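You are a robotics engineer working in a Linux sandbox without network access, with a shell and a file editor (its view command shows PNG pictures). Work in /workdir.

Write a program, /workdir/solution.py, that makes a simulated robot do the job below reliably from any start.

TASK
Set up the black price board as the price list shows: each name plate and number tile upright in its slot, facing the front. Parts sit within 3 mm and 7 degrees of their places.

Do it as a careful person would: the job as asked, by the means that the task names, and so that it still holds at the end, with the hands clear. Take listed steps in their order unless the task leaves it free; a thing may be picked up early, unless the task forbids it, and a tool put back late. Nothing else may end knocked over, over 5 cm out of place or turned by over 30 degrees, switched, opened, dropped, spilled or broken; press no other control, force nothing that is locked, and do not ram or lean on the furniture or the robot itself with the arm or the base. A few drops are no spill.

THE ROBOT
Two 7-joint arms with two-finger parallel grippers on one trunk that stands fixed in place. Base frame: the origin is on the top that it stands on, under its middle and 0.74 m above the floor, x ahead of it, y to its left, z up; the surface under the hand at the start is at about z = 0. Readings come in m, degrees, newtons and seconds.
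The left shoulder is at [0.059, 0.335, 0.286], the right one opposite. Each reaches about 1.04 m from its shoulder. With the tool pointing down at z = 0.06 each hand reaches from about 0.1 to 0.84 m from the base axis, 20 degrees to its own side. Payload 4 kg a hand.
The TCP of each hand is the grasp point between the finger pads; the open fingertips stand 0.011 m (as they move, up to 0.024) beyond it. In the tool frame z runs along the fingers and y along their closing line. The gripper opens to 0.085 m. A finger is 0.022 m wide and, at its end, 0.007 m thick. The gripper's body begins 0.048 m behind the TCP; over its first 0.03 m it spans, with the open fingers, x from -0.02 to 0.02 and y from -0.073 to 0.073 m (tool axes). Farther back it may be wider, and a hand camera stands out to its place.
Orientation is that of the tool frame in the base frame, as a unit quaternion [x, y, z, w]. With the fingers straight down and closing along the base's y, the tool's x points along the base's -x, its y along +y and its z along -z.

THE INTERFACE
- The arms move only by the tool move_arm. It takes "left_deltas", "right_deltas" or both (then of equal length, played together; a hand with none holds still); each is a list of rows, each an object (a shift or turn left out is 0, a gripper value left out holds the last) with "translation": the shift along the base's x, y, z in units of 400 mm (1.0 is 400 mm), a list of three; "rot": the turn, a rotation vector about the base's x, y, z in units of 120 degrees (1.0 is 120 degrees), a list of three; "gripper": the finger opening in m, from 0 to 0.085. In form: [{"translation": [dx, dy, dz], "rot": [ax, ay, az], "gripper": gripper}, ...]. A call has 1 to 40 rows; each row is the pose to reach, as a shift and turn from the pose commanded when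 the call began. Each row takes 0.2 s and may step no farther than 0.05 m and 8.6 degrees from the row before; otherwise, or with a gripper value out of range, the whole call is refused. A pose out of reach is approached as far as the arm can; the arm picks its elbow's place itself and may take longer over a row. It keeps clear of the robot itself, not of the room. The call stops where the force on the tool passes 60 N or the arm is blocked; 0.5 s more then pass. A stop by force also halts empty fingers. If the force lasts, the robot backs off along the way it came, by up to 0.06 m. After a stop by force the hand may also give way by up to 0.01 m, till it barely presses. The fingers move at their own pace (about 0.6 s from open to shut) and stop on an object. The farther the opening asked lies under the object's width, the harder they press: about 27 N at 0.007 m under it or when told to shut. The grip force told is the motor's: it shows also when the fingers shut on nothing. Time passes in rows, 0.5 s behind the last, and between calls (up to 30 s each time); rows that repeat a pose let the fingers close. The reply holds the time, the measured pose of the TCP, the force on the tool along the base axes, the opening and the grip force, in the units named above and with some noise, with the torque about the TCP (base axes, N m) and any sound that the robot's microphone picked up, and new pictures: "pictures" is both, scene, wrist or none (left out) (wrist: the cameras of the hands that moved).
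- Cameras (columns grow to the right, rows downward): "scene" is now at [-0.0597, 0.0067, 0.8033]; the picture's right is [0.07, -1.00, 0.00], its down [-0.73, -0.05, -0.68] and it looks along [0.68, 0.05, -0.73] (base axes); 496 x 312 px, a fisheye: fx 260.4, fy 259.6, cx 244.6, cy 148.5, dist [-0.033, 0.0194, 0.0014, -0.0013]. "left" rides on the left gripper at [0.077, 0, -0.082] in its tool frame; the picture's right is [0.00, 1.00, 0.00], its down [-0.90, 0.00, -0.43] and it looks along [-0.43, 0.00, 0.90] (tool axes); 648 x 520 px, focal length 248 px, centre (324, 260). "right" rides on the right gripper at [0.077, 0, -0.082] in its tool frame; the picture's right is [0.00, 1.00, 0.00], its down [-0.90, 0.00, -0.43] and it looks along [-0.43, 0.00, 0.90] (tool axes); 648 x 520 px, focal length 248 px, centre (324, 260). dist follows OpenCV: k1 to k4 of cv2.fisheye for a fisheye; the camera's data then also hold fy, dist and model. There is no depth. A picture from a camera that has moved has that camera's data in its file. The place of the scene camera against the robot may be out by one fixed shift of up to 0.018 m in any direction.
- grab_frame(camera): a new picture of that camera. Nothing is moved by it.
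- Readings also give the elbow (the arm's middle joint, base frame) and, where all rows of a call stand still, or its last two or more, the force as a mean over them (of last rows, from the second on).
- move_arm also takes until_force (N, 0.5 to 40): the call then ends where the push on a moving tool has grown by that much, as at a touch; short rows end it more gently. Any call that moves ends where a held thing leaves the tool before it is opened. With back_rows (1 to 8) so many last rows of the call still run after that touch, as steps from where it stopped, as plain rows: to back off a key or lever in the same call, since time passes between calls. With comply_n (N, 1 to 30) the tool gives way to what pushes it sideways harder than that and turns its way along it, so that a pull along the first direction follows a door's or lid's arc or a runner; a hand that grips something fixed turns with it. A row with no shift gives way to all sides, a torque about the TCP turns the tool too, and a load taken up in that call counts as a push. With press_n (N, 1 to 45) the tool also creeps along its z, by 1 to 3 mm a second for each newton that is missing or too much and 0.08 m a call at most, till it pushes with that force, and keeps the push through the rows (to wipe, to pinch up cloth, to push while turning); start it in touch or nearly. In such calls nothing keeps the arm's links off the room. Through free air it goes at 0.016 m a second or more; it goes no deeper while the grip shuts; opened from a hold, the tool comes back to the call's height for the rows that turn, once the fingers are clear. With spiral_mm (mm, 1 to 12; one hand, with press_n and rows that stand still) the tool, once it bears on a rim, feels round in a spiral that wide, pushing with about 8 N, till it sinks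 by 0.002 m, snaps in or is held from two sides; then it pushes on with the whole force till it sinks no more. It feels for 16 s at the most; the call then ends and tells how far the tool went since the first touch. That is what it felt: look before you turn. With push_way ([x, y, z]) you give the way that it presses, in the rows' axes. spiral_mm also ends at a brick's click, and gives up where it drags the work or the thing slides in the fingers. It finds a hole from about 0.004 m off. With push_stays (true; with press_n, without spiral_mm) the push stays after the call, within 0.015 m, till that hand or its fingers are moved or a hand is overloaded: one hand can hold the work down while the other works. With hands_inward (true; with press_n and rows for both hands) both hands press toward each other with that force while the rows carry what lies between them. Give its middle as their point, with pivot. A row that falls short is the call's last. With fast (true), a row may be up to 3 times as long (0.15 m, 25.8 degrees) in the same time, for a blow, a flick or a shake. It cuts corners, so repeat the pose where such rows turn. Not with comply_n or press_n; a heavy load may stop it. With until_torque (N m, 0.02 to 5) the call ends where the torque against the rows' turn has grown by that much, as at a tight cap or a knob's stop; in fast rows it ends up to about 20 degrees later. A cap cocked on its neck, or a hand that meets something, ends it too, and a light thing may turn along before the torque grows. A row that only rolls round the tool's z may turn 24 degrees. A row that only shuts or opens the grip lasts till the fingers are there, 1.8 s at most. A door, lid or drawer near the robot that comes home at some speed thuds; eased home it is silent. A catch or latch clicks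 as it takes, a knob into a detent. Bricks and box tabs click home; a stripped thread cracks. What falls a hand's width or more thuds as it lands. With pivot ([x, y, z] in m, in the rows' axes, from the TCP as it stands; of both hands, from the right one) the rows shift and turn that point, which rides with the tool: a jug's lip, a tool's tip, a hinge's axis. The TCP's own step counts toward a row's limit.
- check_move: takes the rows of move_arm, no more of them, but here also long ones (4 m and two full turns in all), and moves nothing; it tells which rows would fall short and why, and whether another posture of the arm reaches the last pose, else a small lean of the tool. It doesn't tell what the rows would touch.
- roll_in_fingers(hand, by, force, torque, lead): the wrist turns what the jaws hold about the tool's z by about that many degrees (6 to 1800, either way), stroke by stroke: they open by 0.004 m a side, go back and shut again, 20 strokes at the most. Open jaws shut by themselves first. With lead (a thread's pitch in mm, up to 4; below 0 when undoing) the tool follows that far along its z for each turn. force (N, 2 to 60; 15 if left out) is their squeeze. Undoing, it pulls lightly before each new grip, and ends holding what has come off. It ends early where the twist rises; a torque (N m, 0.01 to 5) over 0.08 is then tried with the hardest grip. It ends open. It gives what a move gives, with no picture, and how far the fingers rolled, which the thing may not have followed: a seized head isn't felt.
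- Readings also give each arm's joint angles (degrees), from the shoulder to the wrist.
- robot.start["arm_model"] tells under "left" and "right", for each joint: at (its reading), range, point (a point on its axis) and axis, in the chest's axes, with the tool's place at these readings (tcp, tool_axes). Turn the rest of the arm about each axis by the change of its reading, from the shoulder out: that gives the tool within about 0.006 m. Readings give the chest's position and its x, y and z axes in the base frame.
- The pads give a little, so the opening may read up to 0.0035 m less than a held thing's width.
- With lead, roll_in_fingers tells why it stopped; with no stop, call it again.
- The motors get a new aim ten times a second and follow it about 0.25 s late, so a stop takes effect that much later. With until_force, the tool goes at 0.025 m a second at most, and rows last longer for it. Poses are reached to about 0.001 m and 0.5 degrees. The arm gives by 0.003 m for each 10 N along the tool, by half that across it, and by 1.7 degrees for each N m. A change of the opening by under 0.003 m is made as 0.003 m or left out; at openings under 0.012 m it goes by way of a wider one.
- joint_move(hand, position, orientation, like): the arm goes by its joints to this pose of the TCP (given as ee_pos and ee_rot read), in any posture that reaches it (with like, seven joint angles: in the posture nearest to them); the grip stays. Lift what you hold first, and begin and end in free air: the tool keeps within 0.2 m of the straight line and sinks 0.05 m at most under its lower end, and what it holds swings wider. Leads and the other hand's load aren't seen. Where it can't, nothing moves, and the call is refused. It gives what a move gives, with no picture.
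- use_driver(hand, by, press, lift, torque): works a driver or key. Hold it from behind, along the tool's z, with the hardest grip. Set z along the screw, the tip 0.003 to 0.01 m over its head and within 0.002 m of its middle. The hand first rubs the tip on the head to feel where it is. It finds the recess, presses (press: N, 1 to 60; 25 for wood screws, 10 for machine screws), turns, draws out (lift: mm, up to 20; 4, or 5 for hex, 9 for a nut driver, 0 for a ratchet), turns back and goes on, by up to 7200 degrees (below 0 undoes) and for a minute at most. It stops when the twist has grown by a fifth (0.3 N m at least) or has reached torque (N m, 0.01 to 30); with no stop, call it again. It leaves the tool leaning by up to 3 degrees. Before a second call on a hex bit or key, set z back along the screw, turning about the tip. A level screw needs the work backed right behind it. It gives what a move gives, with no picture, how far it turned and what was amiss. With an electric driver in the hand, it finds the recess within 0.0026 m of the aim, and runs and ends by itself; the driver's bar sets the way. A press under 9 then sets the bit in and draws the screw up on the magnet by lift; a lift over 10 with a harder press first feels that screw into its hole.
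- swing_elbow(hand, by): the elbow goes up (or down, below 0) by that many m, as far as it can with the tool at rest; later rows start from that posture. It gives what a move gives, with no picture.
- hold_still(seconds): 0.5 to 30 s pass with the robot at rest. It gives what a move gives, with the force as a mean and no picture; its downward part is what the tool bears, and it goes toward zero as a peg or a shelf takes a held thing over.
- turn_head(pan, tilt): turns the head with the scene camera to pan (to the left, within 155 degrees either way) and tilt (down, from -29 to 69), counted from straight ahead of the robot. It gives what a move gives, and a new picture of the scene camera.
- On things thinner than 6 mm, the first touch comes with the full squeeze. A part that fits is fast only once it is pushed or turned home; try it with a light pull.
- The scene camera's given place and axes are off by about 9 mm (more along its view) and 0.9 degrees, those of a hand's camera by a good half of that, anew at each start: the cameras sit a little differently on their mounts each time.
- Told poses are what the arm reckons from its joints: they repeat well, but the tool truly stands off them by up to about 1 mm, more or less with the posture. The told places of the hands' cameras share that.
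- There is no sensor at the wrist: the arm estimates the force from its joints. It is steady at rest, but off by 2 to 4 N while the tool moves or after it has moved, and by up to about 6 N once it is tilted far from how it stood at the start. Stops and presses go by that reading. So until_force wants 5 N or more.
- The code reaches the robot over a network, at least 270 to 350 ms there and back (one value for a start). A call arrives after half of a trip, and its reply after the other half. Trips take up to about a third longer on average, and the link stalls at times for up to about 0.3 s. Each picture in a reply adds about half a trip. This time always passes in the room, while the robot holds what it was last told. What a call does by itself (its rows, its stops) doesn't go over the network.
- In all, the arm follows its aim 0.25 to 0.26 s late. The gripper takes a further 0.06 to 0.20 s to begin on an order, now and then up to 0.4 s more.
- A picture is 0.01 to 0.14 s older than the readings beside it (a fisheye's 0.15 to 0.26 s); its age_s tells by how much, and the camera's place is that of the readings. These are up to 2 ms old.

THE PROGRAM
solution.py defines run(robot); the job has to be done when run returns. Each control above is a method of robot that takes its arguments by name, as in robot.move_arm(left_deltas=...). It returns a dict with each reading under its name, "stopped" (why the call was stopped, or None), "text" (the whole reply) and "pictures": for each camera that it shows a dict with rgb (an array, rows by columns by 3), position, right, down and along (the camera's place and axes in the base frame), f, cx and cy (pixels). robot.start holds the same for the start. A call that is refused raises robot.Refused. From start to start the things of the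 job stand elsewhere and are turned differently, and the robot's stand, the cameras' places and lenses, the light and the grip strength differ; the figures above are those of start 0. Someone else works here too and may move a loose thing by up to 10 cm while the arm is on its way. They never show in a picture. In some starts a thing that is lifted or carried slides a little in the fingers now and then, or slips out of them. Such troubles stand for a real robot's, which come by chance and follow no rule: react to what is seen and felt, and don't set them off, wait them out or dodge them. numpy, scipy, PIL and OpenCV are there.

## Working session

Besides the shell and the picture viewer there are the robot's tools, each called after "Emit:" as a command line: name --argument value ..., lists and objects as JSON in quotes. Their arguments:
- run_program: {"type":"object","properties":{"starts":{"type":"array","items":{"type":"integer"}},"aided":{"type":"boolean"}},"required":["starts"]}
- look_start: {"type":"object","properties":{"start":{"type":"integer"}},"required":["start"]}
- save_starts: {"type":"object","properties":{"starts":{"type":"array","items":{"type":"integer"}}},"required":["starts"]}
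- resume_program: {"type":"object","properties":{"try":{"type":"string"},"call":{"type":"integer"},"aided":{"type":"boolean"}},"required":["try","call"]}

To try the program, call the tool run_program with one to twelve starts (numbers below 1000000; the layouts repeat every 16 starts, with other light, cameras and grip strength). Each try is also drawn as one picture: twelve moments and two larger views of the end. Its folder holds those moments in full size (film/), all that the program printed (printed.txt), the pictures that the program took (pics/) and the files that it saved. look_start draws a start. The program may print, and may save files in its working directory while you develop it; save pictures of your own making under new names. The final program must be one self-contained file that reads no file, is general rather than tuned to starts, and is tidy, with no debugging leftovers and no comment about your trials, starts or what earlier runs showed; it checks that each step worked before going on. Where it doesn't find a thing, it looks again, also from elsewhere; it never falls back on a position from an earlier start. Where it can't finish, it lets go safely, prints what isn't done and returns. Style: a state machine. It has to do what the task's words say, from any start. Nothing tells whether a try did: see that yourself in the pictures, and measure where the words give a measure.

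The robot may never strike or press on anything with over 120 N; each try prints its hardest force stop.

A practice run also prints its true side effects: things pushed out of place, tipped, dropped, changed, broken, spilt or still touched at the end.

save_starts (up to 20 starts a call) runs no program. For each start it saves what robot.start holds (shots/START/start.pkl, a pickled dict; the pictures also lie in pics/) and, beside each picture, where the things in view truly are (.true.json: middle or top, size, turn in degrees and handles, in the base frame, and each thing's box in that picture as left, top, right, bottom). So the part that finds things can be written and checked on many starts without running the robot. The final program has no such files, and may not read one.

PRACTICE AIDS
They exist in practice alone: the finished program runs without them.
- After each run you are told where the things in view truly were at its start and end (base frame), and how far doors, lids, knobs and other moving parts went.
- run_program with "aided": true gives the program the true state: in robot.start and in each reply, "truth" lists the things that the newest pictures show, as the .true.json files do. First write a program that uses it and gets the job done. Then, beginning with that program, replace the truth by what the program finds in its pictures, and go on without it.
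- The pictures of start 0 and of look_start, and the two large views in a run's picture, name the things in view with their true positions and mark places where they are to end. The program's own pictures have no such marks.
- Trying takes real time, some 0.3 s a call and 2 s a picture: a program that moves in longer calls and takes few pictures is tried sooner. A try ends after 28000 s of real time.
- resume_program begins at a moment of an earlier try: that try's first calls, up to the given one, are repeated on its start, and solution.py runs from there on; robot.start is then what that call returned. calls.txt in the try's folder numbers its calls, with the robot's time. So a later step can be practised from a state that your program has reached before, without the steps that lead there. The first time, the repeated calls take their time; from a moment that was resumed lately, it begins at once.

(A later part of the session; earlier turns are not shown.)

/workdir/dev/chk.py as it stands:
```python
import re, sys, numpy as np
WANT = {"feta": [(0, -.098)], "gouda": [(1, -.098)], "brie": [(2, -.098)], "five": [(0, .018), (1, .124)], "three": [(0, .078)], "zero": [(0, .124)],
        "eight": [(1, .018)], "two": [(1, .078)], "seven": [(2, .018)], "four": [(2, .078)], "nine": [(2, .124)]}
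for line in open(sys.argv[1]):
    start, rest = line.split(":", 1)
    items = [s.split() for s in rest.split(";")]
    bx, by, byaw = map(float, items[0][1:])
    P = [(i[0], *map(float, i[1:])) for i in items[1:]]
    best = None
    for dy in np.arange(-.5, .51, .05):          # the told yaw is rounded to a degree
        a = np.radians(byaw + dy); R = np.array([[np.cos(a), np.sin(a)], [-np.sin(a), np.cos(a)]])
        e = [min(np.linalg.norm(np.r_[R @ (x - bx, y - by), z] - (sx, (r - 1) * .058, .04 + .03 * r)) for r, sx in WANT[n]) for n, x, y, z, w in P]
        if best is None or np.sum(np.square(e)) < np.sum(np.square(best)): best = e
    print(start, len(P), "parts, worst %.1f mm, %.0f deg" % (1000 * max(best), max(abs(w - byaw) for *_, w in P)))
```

View /workdir/runs/037_start331/film.png

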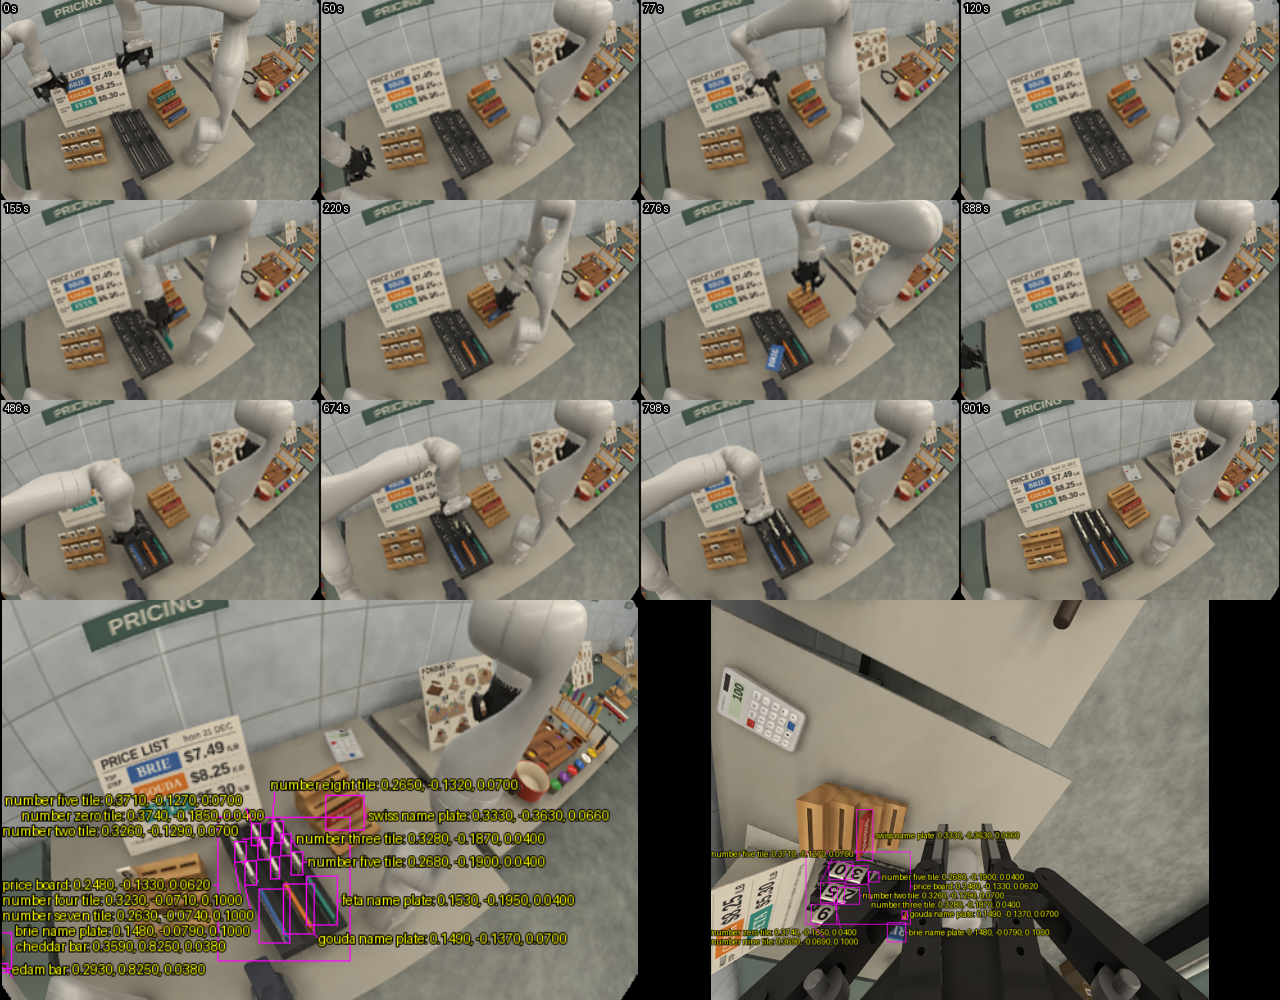

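Emit:
run_program --starts '[332,333,334,335,348,349,350,351,358,360,362,363]' --aided false

```text
start 332: the program ran to its end; ended at 858 s after 560 calls; force stops 0; side effects: none; picture: runs/038_start332/film.png
truly, at the start (base frame, m): price board middle [0.221, -0.197, 0.062], turned -91.0 degrees; number zero tile middle [0.196, 0.214, 0.04], turned -100.0 degrees; number two tile middle [0.167, 0.054, 0.04], turned -100.0 degrees; number three tile middle [0.253, 0.203, 0.07], turned -100.0 degrees; number four tile middle [0.244, 0.15, 0.07], turned -100.0 degrees; number five tile middle [0.234, 0.097, 0.07], turned -100.0 degrees; number five tile middle [0.224, 0.044, 0.07], turned -100.0 degrees; number seven tile middle [0.301, 0.14, 0.1], turned -100.0 degrees; number eight tile middle [0.291, 0.087, 0.1], turned -100.0 degrees; number nine tile middle [0.281, 0.033, 0.1], turned -100.0 degrees; feta name plate middle [0.19, -0.524, 0.092], turned -70.0 degrees; gouda name plate middle [0.239, -0.507, 0.118], turned -70.0 degrees; price list middle [0.538, -0.093, 0.133], turned -94.0 degrees; plate rack middle [0.165, -0.533, 0.051], turned -70.0 degrees; number six tile middle [0.31, 0.193, 0.1], turned -100.0 degrees; calculator middle [0.558, -0.68, 0.01], turned -102.0 degrees
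truly, at the end (base frame, m): price board middle [0.221, -0.197, 0.062], turned -91.0 degrees; number zero tile middle [0.161, -0.32, 0.04], turned -91.0 degrees; number two tile middle [0.22, -0.275, 0.07], turned -90.0 degrees; number three tile middle [0.162, -0.275, 0.04], turned -90.0 degrees; number four tile middle [0.278, -0.277, 0.1], turned -90.0 degrees; number five tile middle [0.219, -0.321, 0.07], turned -90.0 degrees; number five tile middle [0.163, -0.214, 0.04], turned -91.0 degrees; number seven tile middle [0.279, -0.217, 0.1], turned -91.0 degrees; number eight tile middle [0.221, -0.216, 0.07], turned -90.0 degrees; number nine tile middle [0.277, -0.323, 0.1], turned -90.0 degrees; feta name plate middle [0.165, -0.098, 0.04], turned -91.0 degrees; gouda name plate middle [0.223, -0.099, 0.07], turned -91.0 degrees; brie name plate middle [0.281, -0.1, 0.1], turned -91.0 degrees; swiss name plate middle [0.141, -0.542, 0.066], turned -70.0 degrees; edam bar middle [0.243, 0.675, 0.038], turned -90.0 degrees; plate rack middle [0.165, -0.533, 0.051], turned -70.0 degrees
The board is set up as the list shows.

start 333: the program ran to its end; ended at 586 s after 266 calls; force stops 0; side effects: none; picture: runs/038_start333/film.png
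truly, at the start (base frame, m): price board middle [0.317, -0.109, 0.062], turned -82.0 degrees; number zero tile middle [0.339, 0.318, 0.04], turned -94.0 degrees; number two tile middle [0.329, 0.156, 0.04], turned -94.0 degrees; number three tile middle [0.397, 0.314, 0.07], turned -94.0 degrees; number four tile middle [0.394, 0.26, 0.07], turned -94.0 degrees; number five tile middle [0.39, 0.207, 0.07], turned -94.0 degrees; number five tile middle [0.387, 0.153, 0.07], turned -94.0 degrees; number seven tile middle [0.451, 0.257, 0.1], turned -94.0 degrees; number eight tile middle [0.448, 0.203, 0.1], turned -94.0 degrees; number nine tile middle [0.445, 0.149, 0.1], turned -94.0 degrees; feta name plate middle [0.389, -0.422, 0.092], turned -94.0 degrees; gouda name plate middle [0.441, -0.426, 0.118], turned -94.0 degrees; brie name plate middle [0.286, -0.415, 0.04], turned -94.0 degrees; number six tile middle [0.455, 0.311, 0.1], turned -94.0 degrees; number rack middle [0.392, 0.234, 0.042], turned -94.0 degrees; number one tile middle [0.332, 0.21, 0.04], turned -94.0 degrees
truly, at the end (base frame, m): price board middle [0.317, -0.109, 0.062], turned -82.0 degrees; number zero tile middle [0.278, -0.24, 0.04], turned -82.0 degrees; number two tile middle [0.329, -0.186, 0.07], turned -82.0 degrees; number three tile middle [0.271, -0.195, 0.04], turned -82.0 degrees; number four tile middle [0.386, -0.178, 0.1], turned -82.0 degrees; number five tile middle [0.335, -0.231, 0.07], turned -82.0 degrees; number five tile middle [0.263, -0.136, 0.04], turned -82.0 degrees; number seven tile middle [0.377, -0.118, 0.1], turned -82.0 degrees; number eight tile middle [0.32, -0.127, 0.07], turned -82.0 degrees; number nine tile middle [0.393, -0.223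, 0.1], turned -82.0 degrees; feta name plate middle [0.246, -0.02, 0.04], turned -82.0 degrees; gouda name plate middle [0.303, -0.013, 0.07], turned -82.0 degrees; brie name plate middle [0.361, -0.003, 0.1], turned -82.0 degrees; cheddar bar middle [0.359, 0.775, 0.038], turned -90.0 degrees; swiss name plate middle [0.337, -0.419, 0.066], turned -94.0 degrees; plate rack middle [0.363, -0.421, 0.051], turned -94.0 degrees
The board is set up as the list shows.

start 334: the program ran to its end; ended at 666 s after 293 calls; force stops 0; side effects: none; picture: runs/038_start334/film.png
truly, at the start (base frame, m): price board middle [0.36, -0.06, 0.062], turned -89.0 degrees; number zero tile middle [0.201, 0.333, 0.04], turned -72.0 degrees; number two tile middle [0.252, 0.179, 0.04], turned -72.0 degrees; number three tile middle [0.256, 0.351, 0.07], turned -72.0 degrees; number four tile middle [0.273, 0.3, 0.07], turned -72.0 degrees; number five tile middle [0.29, 0.248, 0.07], turned -72.0 degrees; number five tile middle [0.307, 0.197, 0.07], turned -72.0 degrees; number seven tile middle [0.328, 0.318, 0.1], turned -72.0 degrees; number eight tile middle [0.345, 0.266, 0.1], turned -72.0 degrees; number nine tile middle [0.362, 0.215, 0.1], turned -72.0 degrees; feta name plate middle [0.369, -0.392, 0.092], turned -102.0 degrees; gouda name plate middle [0.42, -0.402, 0.118], turned -102.0 degrees; brie name plate middle [0.268, -0.371, 0.04], turned -102.0 degrees; price list middle [0.584, 0.003, 0.133], turned -89.0 degrees; number six tile middle [0.312, 0.369, 0.1], turned -72.0 degrees; swiss name plate middle [0.318, -0.381, 0.066], turned -102.0 degrees
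truly, at the end (base frame, m): price board middle [0.36, -0.06, 0.062], turned -89.0 degrees; number zero tile middle [0.304, -0.185, 0.04], turned -89.0 degrees; number two tile middle [0.361, -0.138, 0.07], turned -89.0 degrees; number three tile middle [0.303, -0.138, 0.04], turned -89.0 degrees; number four tile middle [0.419, -0.138, 0.1], turned -89.0 degrees; number five tile middle [0.302, -0.079, 0.04], turned -89.0 degrees; number five tile middle [0.362, -0.184, 0.07], turned -89.0 degrees; number seven tile middle [0.419, -0.077, 0.1], turned -89.0 degrees; number eight tile middle [0.361, -0.078, 0.07], turned -89.0 degrees; number nine tile middle [0.42, -0.183, 0.1], turned -89.0 degrees; feta name plate middle [0.301, 0.038, 0.04], turned -89.0 degrees; gouda name plate middle [0.359, 0.039, 0.07], turned -89.0 degrees; brie name plate middle [0.417, 0.038, 0.1], turned -89.0 degrees; number six tile middle [0.312, 0.369, 0.1], turned -72.0 degrees; cheddar bar middle [0.359, 0.825, 0.038], turned -90.0 degrees; swiss name plate middle [0.318, -0.381, 0.066], turned -102.0 degrees
The board is set up as the list shows.

start 335: the program ran to its end; ended at 654 s after 279 calls; force stops 0; side effects: none; picture: runs/038_start335/film.png
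truly, at the start (base frame, m): price board middle [0.351, -0.156, 0.062], turned -85.0 degrees; number zero tile middle [0.214, 0.276, 0.04], turned -97.0 degrees; number two tile middle [0.194, 0.115, 0.04], turned -97.0 degrees; number three tile middle [0.271, 0.269, 0.07], turned -97.0 degrees; number four tile middle [0.265, 0.215, 0.07], turned -97.0 degrees; number five tile middle [0.258, 0.162, 0.07], turned -97.0 degrees; number five tile middle [0.251, 0.108, 0.07], turned -97.0 degrees; number seven tile middle [0.322, 0.208, 0.1], turned -97.0 degrees; number eight tile middle [0.316, 0.154, 0.1], turned -97.0 degrees; number nine tile middle [0.309, 0.101, 0.1], turned -97.0 degrees; feta name plate middle [0.3, -0.485, 0.092], turned -99.0 degrees; gouda name plate middle [0.351, -0.493, 0.118], turned -99.0 degrees; brie name plate middle [0.197, -0.468, 0.04], turned -99.0 degrees; number six tile middle [0.329, 0.262, 0.1], turned -97.0 degrees; number rack middle [0.261, 0.188, 0.042], turned -97.0 degrees; plate rack middle [0.274, -0.481, 0.051], turned -99.0 degrees
truly, at the end (base frame, m): price board middle [0.351, -0.156, 0.062], turned -85.0 degrees; number zero tile middle [0.304, -0.284, 0.04], turned -84.0 degrees; number two tile middle [0.358, -0.234, 0.07], turned -84.0 degrees; number three tile middle [0.3, -0.239, 0.04], turned -84.0 degrees; number four tile middle [0.416, -0.228, 0.1], turned -85.0 degrees; number five tile middle [0.295, -0.179, 0.04], turned -85.0 degrees; number five tile middle [0.362, -0.279, 0.07], turned -84.0 degrees; number seven tile middle [0.411, -0.169, 0.1], turned -84.0 degrees; number eight tile middle [0.353, -0.173, 0.07], turned -84.0 degrees; number nine tile middle [0.42, -0.275, 0.1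], turned -84.0 degrees; feta name plate middle [0.285, -0.063, 0.04], turned -85.0 degrees; gouda name plate middle [0.343, -0.058, 0.07], turned -85.0 degrees; brie name plate middle [0.401, -0.053, 0.1], turned -85.0 degrees; swiss name plate middle [0.249, -0.477, 0.066], turned -99.0 degrees; edam bar middle [0.293, 0.725, 0.038], turned -90.0 degrees; cheddar bar middle [0.359, 0.725, 0.038], turned -90.0 degrees
The board is set up as the list shows.

start 348: the program ran to its end; ended at 872 s after 561 calls; force stops 0; side effects: none; picture: runs/038_start348/film.png
truly, at the start (base frame, m): price board middle [0.221, -0.197, 0.062], turned -91.0 degrees; number zero tile middle [0.196, 0.214, 0.04], turned -100.0 degrees; number two tile middle [0.167, 0.054, 0.04], turned -100.0 degrees; number three tile middle [0.253, 0.203, 0.07], turned -100.0 degrees; number four tile middle [0.244, 0.15, 0.07], turned -100.0 degrees; number five tile middle [0.234, 0.097, 0.07], turned -100.0 degrees; number five tile middle [0.224, 0.044, 0.07], turned -100.0 degrees; number seven tile middle [0.301, 0.14, 0.1], turned -100.0 degrees; number eight tile middle [0.291, 0.087, 0.1], turned -100.0 degrees; number nine tile middle [0.281, 0.033, 0.1], turned -100.0 degrees; gouda name plate middle [0.239, -0.507, 0.118], turned -70.0 degrees; brie name plate middle [0.092, -0.559, 0.04], turned -70.0 degrees; price list middle [0.538, -0.093, 0.133], turned -94.0 degrees; calculator middle [0.558, -0.68, 0.01], turned -102.0 degrees; number six tile middle [0.31, 0.193, 0.1], turned -100.0 degrees; plate rack middle [0.165, -0.533, 0.051], turned -70.0 degrees
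truly, at the end (base frame, m): price board middle [0.221, -0.197, 0.062], turned -91.0 degrees; number zero tile middle [0.161, -0.321, 0.04], turned -91.0 degrees; number two tile middle [0.22, -0.275, 0.07], turned -90.0 degrees; number three tile middle [0.162, -0.275, 0.04], turned -91.0 degrees; number four tile middle [0.278, -0.277, 0.1], turned -91.0 degrees; number five tile middle [0.163, -0.214, 0.04], turned -90.0 degrees; number five tile middle [0.219, -0.322, 0.07], turned -90.0 degrees; number seven tile middle [0.279, -0.216, 0.1], turned -91.0 degrees; number eight tile middle [0.221, -0.215, 0.07], turned -90.0 degrees; number nine tile middle [0.277, -0.323, 0.1], turned -91.0 degrees; feta name plate middle [0.165, -0.098, 0.04], turned -91.0 degrees; gouda name plate middle [0.223, -0.1, 0.07], turned -91.0 degrees; brie name plate middle [0.281, -0.1, 0.1], turned -91.0 degrees; swiss name plate middle [0.141, -0.542, 0.066], turned -70.0 degrees; edam bar middle [0.243, 0.675, 0.038], turned -90.0 degrees; plate rack middle [0.165, -0.533, 0.051], turned -70.0 degrees
The board is set up as the list shows.

start 349: the program ran to its end; ended at 619 s after 272 calls; force stops 0; side effects: none; picture: runs/038_start349/film.png
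truly, at the start (base frame, m): price board middle [0.317, -0.109, 0.062], turned -82.0 degrees; number zero tile middle [0.339, 0.318, 0.04], turned -94.0 degrees; number two tile middle [0.329, 0.156, 0.04], turned -94.0 degrees; number three tile middle [0.397, 0.314, 0.07], turned -94.0 degrees; number four tile middle [0.394, 0.26, 0.07], turned -94.0 degrees; number five tile middle [0.39, 0.207, 0.07], turned -94.0 degrees; number five tile middle [0.387, 0.153, 0.07], turned -94.0 degrees; number seven tile middle [0.451, 0.257, 0.1], turned -94.0 degrees; number eight tile middle [0.448, 0.203, 0.1], turned -94.0 degrees; number nine tile middle [0.445, 0.149, 0.1], turned -94.0 degrees; feta name plate middle [0.389, -0.422, 0.092], turned -94.0 degrees; gouda name plate middle [0.441, -0.426, 0.118], turned -94.0 degrees; brie name plate middle [0.286, -0.415, 0.04], turned -94.0 degrees; price list middle [0.602, -0.092, 0.133], turned -91.0 degrees; number six tile middle [0.455, 0.311, 0.1], turned -94.0 degrees; number rack middle [0.392, 0.234, 0.042], turned -94.0 degrees
truly, at the end (base frame, m): price board middle [0.317, -0.109, 0.062], turned -82.0 degrees; number zero tile middle [0.278, -0.24, 0.04], turned -82.0 degrees; number two tile middle [0.329, -0.186, 0.07], turned -82.0 degrees; number three tile middle [0.271, -0.195, 0.04], turned -83.0 degrees; number four tile middle [0.386, -0.178, 0.1], turned -82.0 degrees; number five tile middle [0.263, -0.135, 0.04], turned -82.0 degrees; number five tile middle [0.335, -0.231, 0.07], turned -82.0 degrees; number seven tile middle [0.377, -0.119, 0.1], turned -82.0 degrees; number eight tile middle [0.32, -0.127, 0.07], turned -82.0 degrees; number nine tile middle [0.393, -0.224,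 0.1], turned -82.0 degrees; feta name plate middle [0.246, -0.021, 0.04], turned -82.0 degrees; gouda name plate middle [0.303, -0.012, 0.07], turned -82.0 degrees; brie name plate middle [0.36, -0.003, 0.1], turned -82.0 degrees; edam bar middle [0.293, 0.775, 0.038], turned -90.0 degrees; cheddar bar middle [0.359, 0.775, 0.038], turned -90.0 degrees; swiss name plate middle [0.337, -0.419, 0.066], turned -94.0 degrees
The board is set up as the list shows.

start 350: the program ran to its end; ended at 698 s after 293 calls; force stops 0; side effects: none; picture: runs/038_start350/film.png
truly, at the start (base frame, m): price board middle [0.36, -0.06, 0.062], turned -89.0 degrees; number zero tile middle [0.201, 0.333, 0.04], turned -72.0 degrees; number two tile middle [0.252, 0.179, 0.04], turned -72.0 degrees; number three tile middle [0.256, 0.351, 0.07], turned -72.0 degrees; number four tile middle [0.273, 0.3, 0.07], turned -72.0 degrees; number five tile middle [0.29, 0.248, 0.07], turned -72.0 degrees; number five tile middle [0.307, 0.197, 0.07], turned -72.0 degrees; number seven tile middle [0.328, 0.318, 0.1], turned -72.0 degrees; number eight tile middle [0.345, 0.266, 0.1], turned -72.0 degrees; number nine tile middle [0.362, 0.215, 0.1], turned -72.0 degrees; feta name plate middle [0.369, -0.392, 0.092], turned -102.0 degrees; gouda name plate middle [0.42, -0.402, 0.118], turned -102.0 degrees; brie name plate middle [0.268, -0.371, 0.04], turned -102.0 degrees; number six tile middle [0.312, 0.369, 0.1], turned -72.0 degrees; number rack middle [0.282, 0.274, 0.042], turned -72.0 degrees; number one tile middle [0.235, 0.23, 0.04], turned -72.0 degrees
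truly, at the end (base frame, m): price board middle [0.36, -0.06, 0.062], turned -89.0 degrees; number zero tile middle [0.304, -0.185, 0.04], turned -89.0 degrees; number two tile middle [0.361, -0.138, 0.07], turned -90.0 degrees; number three tile middle [0.303, -0.138, 0.04], turned -90.0 degrees; number four tile middle [0.419, -0.137, 0.1], turned -89.0 degrees; number five tile middle [0.302, -0.079, 0.04], turned -89.0 degrees; number five tile middle [0.362, -0.184, 0.07], turned -89.0 degrees; number seven tile middle [0.418, -0.078, 0.1], turned -89.0 degrees; number eight tile middle [0.361, -0.078, 0.07], turned -89.0 degrees; number nine tile middle [0.419, -0.184, 0.1], turned -89.0 degrees; feta name plate middle [0.301, 0.038, 0.04], turned -89.0 degrees; gouda name plate middle [0.359, 0.038, 0.07], turned -90.0 degrees; brie name plate middle [0.417, 0.038, 0.1], turned -89.0 degrees; edam bar middle [0.293, 0.825, 0.038], turned -90.0 degrees; number six tile middle [0.312, 0.369, 0.1], turned -72.0 degrees; cheddar bar middle [0.359, 0.825, 0.038], turned -90.0 degrees
The board is set up as the list shows.

start 351: the program ran to its end; ended at 716 s after 300 calls; force stops 0; side effects: none; picture: runs/038_start351/film.png
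truly, at the start (base frame, m): price board middle [0.351, -0.156, 0.062], turned -85.0 degrees; number zero tile middle [0.214, 0.276, 0.04], turned -97.0 degrees; number two tile middle [0.194, 0.115, 0.04], turned -97.0 degrees; number three tile middle [0.271, 0.269, 0.07], turned -97.0 degrees; number four tile middle [0.265, 0.215, 0.07], turned -97.0 degrees; number five tile middle [0.258, 0.162, 0.07], turned -97.0 degrees; number five tile middle [0.251, 0.108, 0.07], turned -97.0 degrees; number seven tile middle [0.322, 0.208, 0.1], turned -97.0 degrees; number eight tile middle [0.316, 0.154, 0.1], turned -97.0 degrees; number nine tile middle [0.309, 0.101, 0.1], turned -97.0 degrees; feta name plate middle [0.3, -0.485, 0.092], turned -99.0 degrees; gouda name plate middle [0.351, -0.493, 0.118], turned -99.0 degrees; brie name plate middle [0.197, -0.468, 0.04], turned -99.0 degrees; price list middle [0.586, -0.073, 0.133], turned -89.0 degrees; number six tile middle [0.329, 0.262, 0.1], turned -97.0 degrees; number rack middle [0.261, 0.188, 0.042], turned -97.0 degrees
truly, at the end (base frame, m): price board middle [0.351, -0.156, 0.062], turned -85.0 degrees; number zero tile middle [0.304, -0.285, 0.04], turned -85.0 degrees; number two tile middle [0.358, -0.233, 0.07], turned -84.0 degrees; number three tile middle [0.3, -0.239, 0.04], turned -85.0 degrees; number four tile middle [0.416, -0.229, 0.1], turned -85.0 degrees; number five tile middle [0.362, -0.28, 0.07], turned -84.0 degrees; number five tile middle [0.295, -0.179, 0.04], turned -84.0 degrees; number seven tile middle [0.411, -0.169, 0.1], turned -84.0 degrees; number eight tile middle [0.353, -0.174, 0.07], turned -84.0 degrees; number nine tile middle [0.42, -0.275, 0.1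], turned -84.0 degrees; feta name plate middle [0.286, -0.063, 0.04], turned -85.0 degrees; gouda name plate middle [0.343, -0.058, 0.07], turned -85.0 degrees; brie name plate middle [0.401, -0.053, 0.1], turned -85.0 degrees; swiss name plate middle [0.249, -0.477, 0.066], turned -99.0 degrees; edam bar middle [0.293, 0.725, 0.038], turned -90.0 degrees; cheddar bar middle [0.359, 0.725, 0.038], turned -90.0 degrees
The board is set up as the list shows.

start 358: the program ran to its end; ended at 760 s after 320 calls; force stops 0; side effects: none; picture: runs/038_start358/film.png
truly, at the start (base frame, m): price board middle [0.328, -0.197, 0.062], turned -88.0 degrees; number zero tile middle [0.221, 0.217, 0.04], turned -72.0 degrees; number two tile middle [0.27, 0.063, 0.04], turned -72.0 degrees; number three tile middle [0.276, 0.235, 0.07], turned -72.0 degrees; number four tile middle [0.293, 0.183, 0.07], turned -72.0 degrees; number five tile middle [0.309, 0.132, 0.07], turned -72.0 degrees; number five tile middle [0.325, 0.081, 0.07], turned -72.0 degrees; number seven tile middle [0.348, 0.201, 0.1], turned -72.0 degrees; number eight tile middle [0.364, 0.15, 0.1], turned -72.0 degrees; number nine tile middle [0.381, 0.098, 0.1], turned -72.0 degrees; feta name plate middle [0.184, -0.518, 0.092], turned -65.0 degrees; gouda name plate middle [0.231, -0.496, 0.118], turned -65.0 degrees; brie name plate middle [0.09, -0.563, 0.04], turned -65.0 degrees; price list middle [0.539, -0.128, 0.133], turned -90.0 degrees; number six tile middle [0.332, 0.252, 0.1], turned -72.0 degrees; number rack middle [0.301, 0.158, 0.042], turned -72.0 degrees
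truly, at the end (base frame, m): price board middle [0.328, -0.197, 0.062], turned -88.0 degrees; number zero tile middle [0.274, -0.323, 0.04], turned -88.0 degrees; number two tile middle [0.331, -0.274, 0.07], turned -88.0 degrees; number three tile middle [0.273, -0.277, 0.04], turned -88.0 degrees; number four tile middle [0.389, -0.272, 0.1], turned -88.0 degrees; number five tile middle [0.271, -0.217, 0.04], turned -88.0 degrees; number five tile middle [0.333, -0.321, 0.07], turned -88.0 degrees; number seven tile middle [0.387, -0.213, 0.1], turned -89.0 degrees; number eight tile middle [0.329, -0.215, 0.07], turned -88.0 degrees; number nine tile middle [0.39, -0.318, 0.1], turned -88.0 degrees; feta name plate middle [0.267, -0.1, 0.04], turned -88.0 degrees; gouda name plate middle [0.325, -0.099, 0.07], turned -88.0 degrees; brie name plate middle [0.383, -0.097, 0.1], turned -88.0 degrees; swiss name plate middle [0.137, -0.541, 0.066], turned -65.0 degrees; edam bar middle [0.243, 0.675, 0.038], turned -90.0 degrees; cheddar bar middle [0.309, 0.675, 0.038], turned -90.0 degrees
The board is set up as the list shows.

start 360: the program ran to its end; ended at 887 s after 429 calls; force stops 0; side effects: none; picture: runs/038_start360/film.png
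truly, at the start (base frame, m): price board middle [0.288, -0.21, 0.062], turned -99.0 degrees; number zero tile middle [0.17, 0.228, 0.04], turned -96.0 degrees; number two tile middle [0.154, 0.067, 0.04], turned -96.0 degrees; number three tile middle [0.228, 0.223, 0.07], turned -96.0 degrees; number four tile middle [0.222, 0.169, 0.07], turned -96.0 degrees; number five tile middle [0.217, 0.115, 0.07], turned -96.0 degrees; number five tile middle [0.212, 0.062, 0.07], turned -96.0 degrees; number seven tile middle [0.28, 0.164, 0.1], turned -96.0 degrees; number eight tile middle [0.275, 0.11, 0.1], turned -96.0 degrees; number nine tile middle [0.27, 0.056, 0.1], turned -96.0 degrees; gouda name plate middle [0.253, -0.5, 0.118], turned -64.0 degrees; brie name plate middle [0.112, -0.567, 0.04], turned -64.0 degrees; price list middle [0.542, -0.219, 0.133], turned -93.0 degrees; calculator middle [0.558, -0.68, 0.01], turned -102.0 degrees; plate rack middle [0.183, -0.534, 0.051], turned -64.0 degrees; number six tile middle [0.285, 0.217, 0.1], turned -96.0 degrees
truly, at the end (base frame, m): price board middle [0.288, -0.21, 0.062], turned -99.0 degrees; number zero tile middle [0.213, -0.324, 0.04], turned -99.0 degrees; number two tile middle [0.277, -0.287, 0.07], turned -99.0 degrees; number three tile middle [0.219, -0.278, 0.04], turned -99.0 degrees; number four tile middle [0.334, -0.296, 0.1], turned -98.0 degrees; number five tile middle [0.27, -0.333, 0.07], turned -99.0 degrees; number five tile middle [0.228, -0.22, 0.04], turned -98.0 degrees; number seven tile middle [0.343, -0.237, 0.1], turned -98.0 degrees; number eight tile middle [0.286, -0.228, 0.07], turned -99.0 degrees; number nine tile middle [0.327, -0.341, 0.1], turned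 -98.0 degrees; feta name plate middle [0.246, -0.105, 0.04], turned -99.0 degrees; gouda name plate middle [0.303, -0.113, 0.07], turned -99.0 degrees; brie name plate middle [0.36, -0.122, 0.1], turned -99.0 degrees; swiss name plate middle [0.159, -0.545, 0.066], turned -64.0 degrees; edam bar middle [0.243, 0.675, 0.038], turned -90.0 degrees; cheddar bar middle [0.309, 0.675, 0.038], turned -90.0 degrees
The board is set up as the list shows.

start 362: the program ran to its end; ended at 858 s after 409 calls; force stops 0; side effects: none; picture: runs/038_start362/film.png
truly, at the start (base frame, m): price board middle [0.3, -0.165, 0.062], turned -94.0 degrees; number zero tile middle [0.139, 0.24, 0.04], turned -83.0 degrees; number two tile middle [0.159, 0.08, 0.04], turned -83.0 degrees; number three tile middle [0.196, 0.248, 0.07], turned -83.0 degrees; number four tile middle [0.203, 0.194, 0.07], turned -83.0 degrees; number five tile middle [0.209, 0.14, 0.07], turned -83.0 degrees; number five tile middle [0.216, 0.087, 0.07], turned -83.0 degrees; number seven tile middle [0.26, 0.201, 0.1], turned -83.0 degrees; number eight tile middle [0.267, 0.148, 0.1], turned -83.0 degrees; number nine tile middle [0.274, 0.094, 0.1], turned -83.0 degrees; feta name plate middle [0.278, -0.444, 0.092], turned -91.0 degrees; gouda name plate middle [0.33, -0.445, 0.118], turned -91.0 degrees; brie name plate middle [0.174, -0.443, 0.04], turned -91.0 degrees; swiss name plate middle [0.226, -0.444, 0.066], turned -91.0 degrees; plate rack middle [0.252, -0.444, 0.051], turned -91.0 degrees; price list middle [0.575, -0.263, 0.133], turned -80.0 degrees
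truly, at the end (base frame, m): price board middle [0.3, -0.165, 0.062], turned -94.0 degrees; number zero tile middle [0.235, -0.285, 0.04], turned -95.0 degrees; number two tile middle [0.296, -0.243, 0.07], turned -94.0 degrees; number three tile middle [0.237, -0.239, 0.04], turned -94.0 degrees; number four tile middle [0.353, -0.247, 0.1], turned -94.0 degrees; number five tile middle [0.241, -0.18, 0.04], turned -94.0 degrees; number five tile middle [0.293, -0.289, 0.07], turned -94.0 degrees; number seven tile middle [0.357, -0.187, 0.1], turned -95.0 degrees; number eight tile middle [0.299, -0.183, 0.07], turned -94.0 degrees; number nine tile middle [0.35, -0.293, 0.1], turned -95.0 degrees; feta name plate middle [0.249, -0.063, 0.04], turned -94.0 degrees; gouda name plate middle [0.307, -0.068, 0.07], turned -94.0 degrees; brie name plate middle [0.364, -0.071, 0.1], turned -93.0 degrees; edam bar middle [0.293, 0.725, 0.038], turned -90.0 degrees; swiss name plate middle [0.226, -0.444, 0.066], turned -91.0 degrees; cheddar bar middle [0.359, 0.725, 0.038], turned -90.0 degrees
The board is set up as the list shows.

start 363: the program ran to its end; ended at 723 s after 304 calls; force stops 0; side effects: none; picture: runs/038_start363/film.png
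truly, at the start (base frame, m): price board middle [0.248, -0.133, 0.062], turned 2.0 degrees; number zero tile middle [0.274, 0.242, 0.04], turned -100.0 degrees; number two tile middle [0.246, 0.082, 0.04], turned -100.0 degrees; number three tile middle [0.331, 0.232, 0.07], turned -100.0 degrees; number four tile middle [0.322, 0.179, 0.07], turned -100.0 degrees; number five tile middle [0.312, 0.126, 0.07], turned -100.0 degrees; number five tile middle [0.303, 0.072, 0.07], turned -100.0 degrees; number seven tile middle [0.379, 0.169, 0.1], turned -100.0 degrees; number eight tile middle [0.369, 0.116, 0.1], turned -100.0 degrees; number nine tile middle [0.36, 0.062, 0.1], turned -100.0 degrees; feta name plate middle [0.384, -0.356, 0.092], turned -83.0 degrees; gouda name plate middle [0.436, -0.35, 0.118], turned -83.0 degrees; brie name plate middle [0.281, -0.369, 0.04], turned -83.0 degrees; number six tile middle [0.388, 0.222, 0.1], turned -100.0 degrees; swiss name plate middle [0.333, -0.363, 0.066], turned -83.0 degrees; plate rack middle [0.358, -0.36, 0.051], turned -83.0 degrees
truly, at the end (base frame, m): price board middle [0.248, -0.133, 0.062], turned 2.0 degrees; number zero tile middle [0.374, -0.186, 0.04], turned 2.0 degrees; number two tile middle [0.325, -0.129, 0.07], turned 2.0 degrees; number three tile middle [0.328, -0.187, 0.04], turned 2.0 degrees; number four tile middle [0.324, -0.071, 0.1], turned 2.0 degrees; number five tile middle [0.371, -0.127, 0.07], turned 2.0 degrees; number five tile middle [0.268, -0.19, 0.04], turned 2.0 degrees; number seven tile middle [0.264, -0.074, 0.1], turned 1.0 degrees; number eight tile middle [0.265, -0.132, 0.07], turned 2.0 degrees; number nine tile middle [0.369, -0.07, 0.1],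 turned 2.0 degrees; feta name plate middle [0.153, -0.195, 0.04], turned 2.0 degrees; gouda name plate middle [0.15, -0.137, 0.07], turned 3.0 degrees; brie name plate middle [0.147, -0.079, 0.1], turned 2.0 degrees; cheddar bar middle [0.359, 0.825, 0.038], turned -90.0 degrees; swiss name plate middle [0.333, -0.363, 0.066], turned -83.0 degrees
The board is set up as the list shows.
```

```bash
cd /workdir; cat > dev/e38.txt <<'E'
332: b .221 -.197 -91; zero .161 -.32 .04 -91; two .22 -.275 .07 -90; three .162 -.275 .04 -90; four .278 -.277 .1 -90; five .219 -.321 .07 -90; five .163 -.214 .04 -91; seven .279 -.217 .1 -91; eight .221 -.216 .07 -90; nine .277 -.323 .1 -90; feta .165 -.098 .04 -91; gouda .223 -.099 .07 -91; brie .281 -.1 .1 -91
333: b .317 -.109 -82; zero .278 -.24 .04 -82; two .329 -.186 .07 -82; three .271 -.195 .04 -82; four .386 -.178 .1 -82; five .335 -.231 .07 -82; five .263 -.136 .04 -82; seven .377 -.118 .1 -82; eight .32 -.127 .07 -82; nine .393 -.223 .1 -82; feta .246 -.02 .04 -82; gouda .303 -.013 .07 -82; brie .361 -.003 .1 -82
334: b .36 -.06 -89; zero .304 -.185 .04 -89; two .361 -.138 .07 -89; three .303 -.138 .04 -89; four .419 -.138 .1 -89; five .302 -.079 .04 -89; five .362 -.184 .07 -89; seven .419 -.077 .1 -89; eight .361 -.078 .07 -89; nine .42 -.183 .1 -89; feta .301 .038 .04 -89; gouda .359 .039 .07 -89; brie .417 .038 .1 -89
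335: b .351 -.156 -85; zero .304 -.284 .04 -84; two .358 -.234 .07 -84; three .3 -.239 .04 -84; four .416 -.228 .1 -85; five .295 -.179 .04 -85; five .362 -.279 .07 -84; seven .411 -.169 .1 -84; eight .353 -.173 .07 -84; nine .42 -.275 .1 -84; feta .285 -.063 .04 -85; gouda .343 -.058 .07 -85; brie .401 -.053 .1 -85
348: b .221 -.197 -91; zero .161 -.321 .04 -91; two .22 -.275 .07 -90; three .162 -.275 .04 -91; four .278 -.277 .1 -91; five .163 -.214 .04 -90; five .219 -.322 .07 -90; seven .279 -.216 .1 -91; eight .221 -.215 .07 -90; nine .277 -.323 .1 -91; feta .165 -.098 .04 -91; gouda .223 -.1 .07 -91; brie .281 -.1 .1 -91
349: b .317 -.109 -82; zero .278 -.24 .04 -82; two .329 -.186 .07 -82; three .271 -.195 .04 -83; four .386 -.178 .1 -82; five .263 -.135 .04 -82; five .335 -.231 .07 -82; seven .377 -.119 .1 -82; eight .32 -.127 .07 -82; nine .393 -.224 .1 -82; feta .246 -.021 .04 -82; gouda .303 -.012 .07 -82; brie .36 -.003 .1 -82
350: b .36 -.06 -89; zero .304 -.185 .04 -89; two .361 -.138 .07 -90; three .303 -.138 .04 -90; four .419 -.137 .1 -89; five .302 -.079 .04 -89; five .362 -.184 .07 -89; seven .418 -.078 .1 -89; eight .361 -.078 .07 -89; nine .419 -.184 .1 -89; feta .301 .038 .04 -89; gouda .359 .038 .07 -90; brie .417 .038 .1 -89
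351: b .351 -.156 -85; zero .304 -.285 .04 -85; two .358 -.233 .07 -84; three .3 -.239 .04 -85; four .416 -.229 .1 -85; five .362 -.28 .07 -84; five .295 -.179 .04 -84; seven .411 -.169 .1 -84; eight .353 -.174 .07 -84; nine .42 -.275 .1 -84; feta .286 -.063 .04 -85; gouda .343 -.058 .07 -85; brie .401 -.053 .1 -85
358: b .328 -.197 -88; zero .274 -.323 .04 -88; two .331 -.274 .07 -88; three .273 -.277 .04 -88; four .389 -.272 .1 -88; five .271 -.217 .04 -88; five .333 -.321 .07 -88; seven .387 -.213 .1 -89; eight .329 -.215 .07 -88; nine .39 -.318 .1 -88; feta .267 -.1 .04 -88; gouda .325 -.099 .07 -88; brie .383 -.097 .1 -88
360: b .288 -.21 -99; zero .213 -.324 .04 -99; two .277 -.287 .07 -99; three .219 -.278 .04 -99; four .334 -.296 .1 -98; five .27 -.333 .07 -99; five .228 -.22 .04 -98; seven .343 -.237 .1 -98; eight .286 -.228 .07 -99; nine .327 -.341 .1 -98; feta .246 -.105 .04 -99; gouda .303 -.113 .07 -99; brie .36 -.122 .1 -99
362: b .3 -.165 -94; zero .235 -.285 .04 -95; two .296 -.243 .07 -94; three .237 -.239 .04 -94; four .353 -.247 .1 -94; five .241 -.18 .04 -94; five .293 -.289 .07 -94; seven .357 -.187 .1 -95; eight .299 -.183 .07 -94; nine .35 -.293 .1 -95; feta .249 -.063 .04 -94; gouda .307 -.068 .07 -94; brie .364 -.071 .1 -93
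363: b .248 -.133 2; zero .374 -.186 .04 2; two .325 -.129 .07 2; three .328 -.187 .04 2; four .324 -.071 .1 2; five .371 -.127 .07 2; five .268 -.19 .04 2; seven .264 -.074 .1 1; eight .265 -.132 .07 2; nine .369 -.07 .1 2; feta .153 -.195 .04 2; gouda .15 -.137 .07 3; brie .147 -.079 .1 2
E
python3 dev/chk.py dev/e38.txt; cat runs/038_start*/printed.txt | sort | uniq -c; cmp solution.py runs/038_start363/solution.py && echo "solution.py is the tested file"; grep -n -i 'start [0-9]\|trial\|debug\|truth\|pickle\|imwrite\|\.save(' solution.py; grep -n '[^.a-z_]open(' solution.py
```

```text
332 12 parts, worst 1.1 mm, 1 deg
333 12 parts, worst 1.2 mm, 0 deg
334 12 parts, worst 1.0 mm, 0 deg
335 12 parts, worst 1.0 mm, 1 deg
348 12 parts, worst 1.1 mm, 1 deg
349 12 parts, worst 1.0 mm, 1 deg
350 12 parts, worst 0.8 mm, 1 deg
351 12 parts, worst 1.2 mm, 1 deg
358 12 parts, worst 1.2 mm, 1 deg
360 12 parts, worst 1.0 mm, 1 deg
362 12 parts, worst 1.2 mm, 1 deg
363 12 parts, worst 1.1 mm, 1 deg
     12 The board is set up as the list shows.
solution.py is the tested file
965:    def open(self, opening=OPEN):
```

View /workdir/runs/038_start348/film.png

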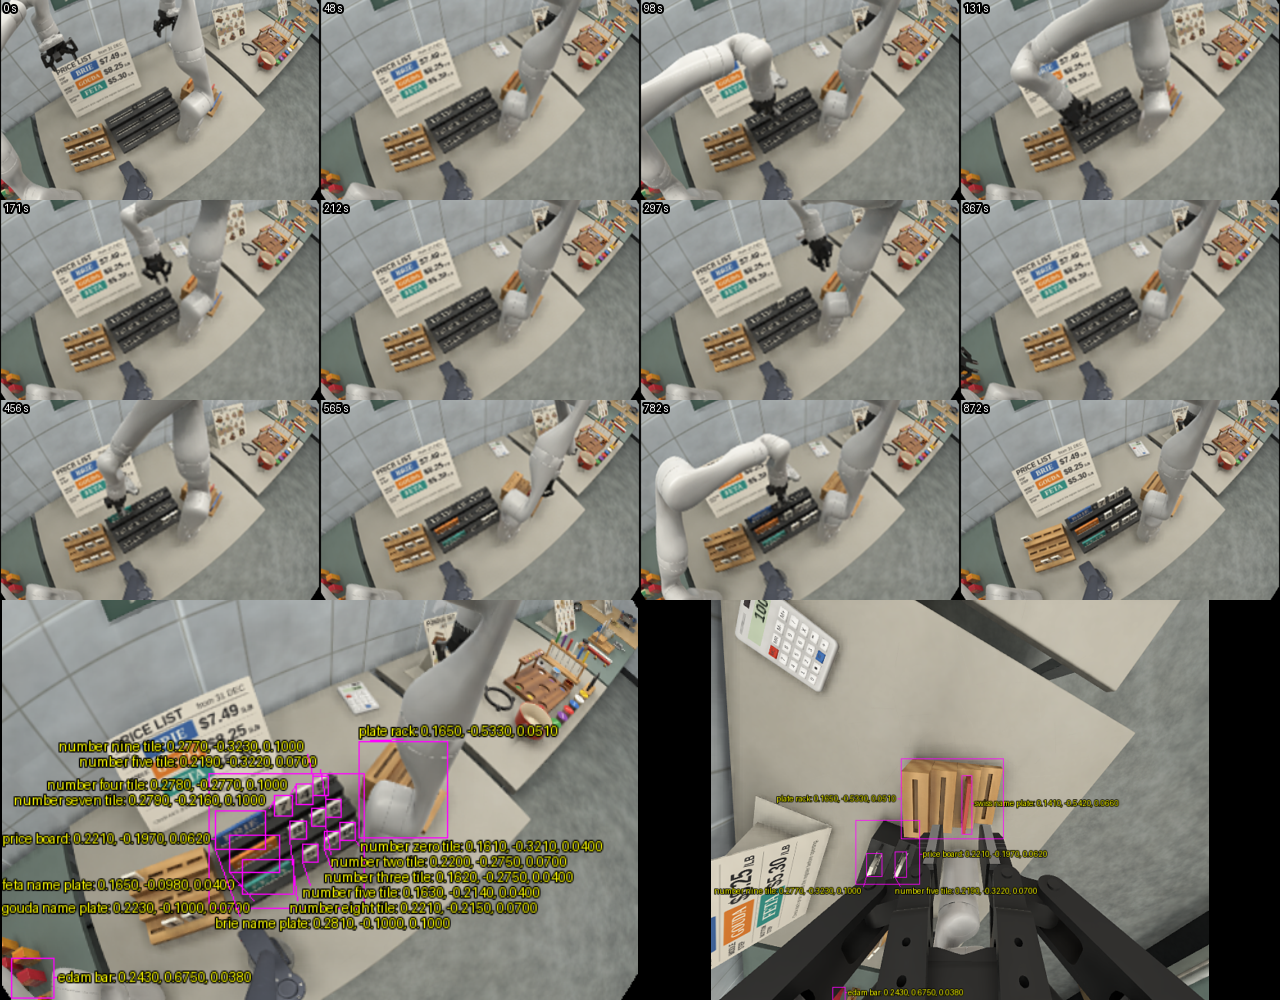

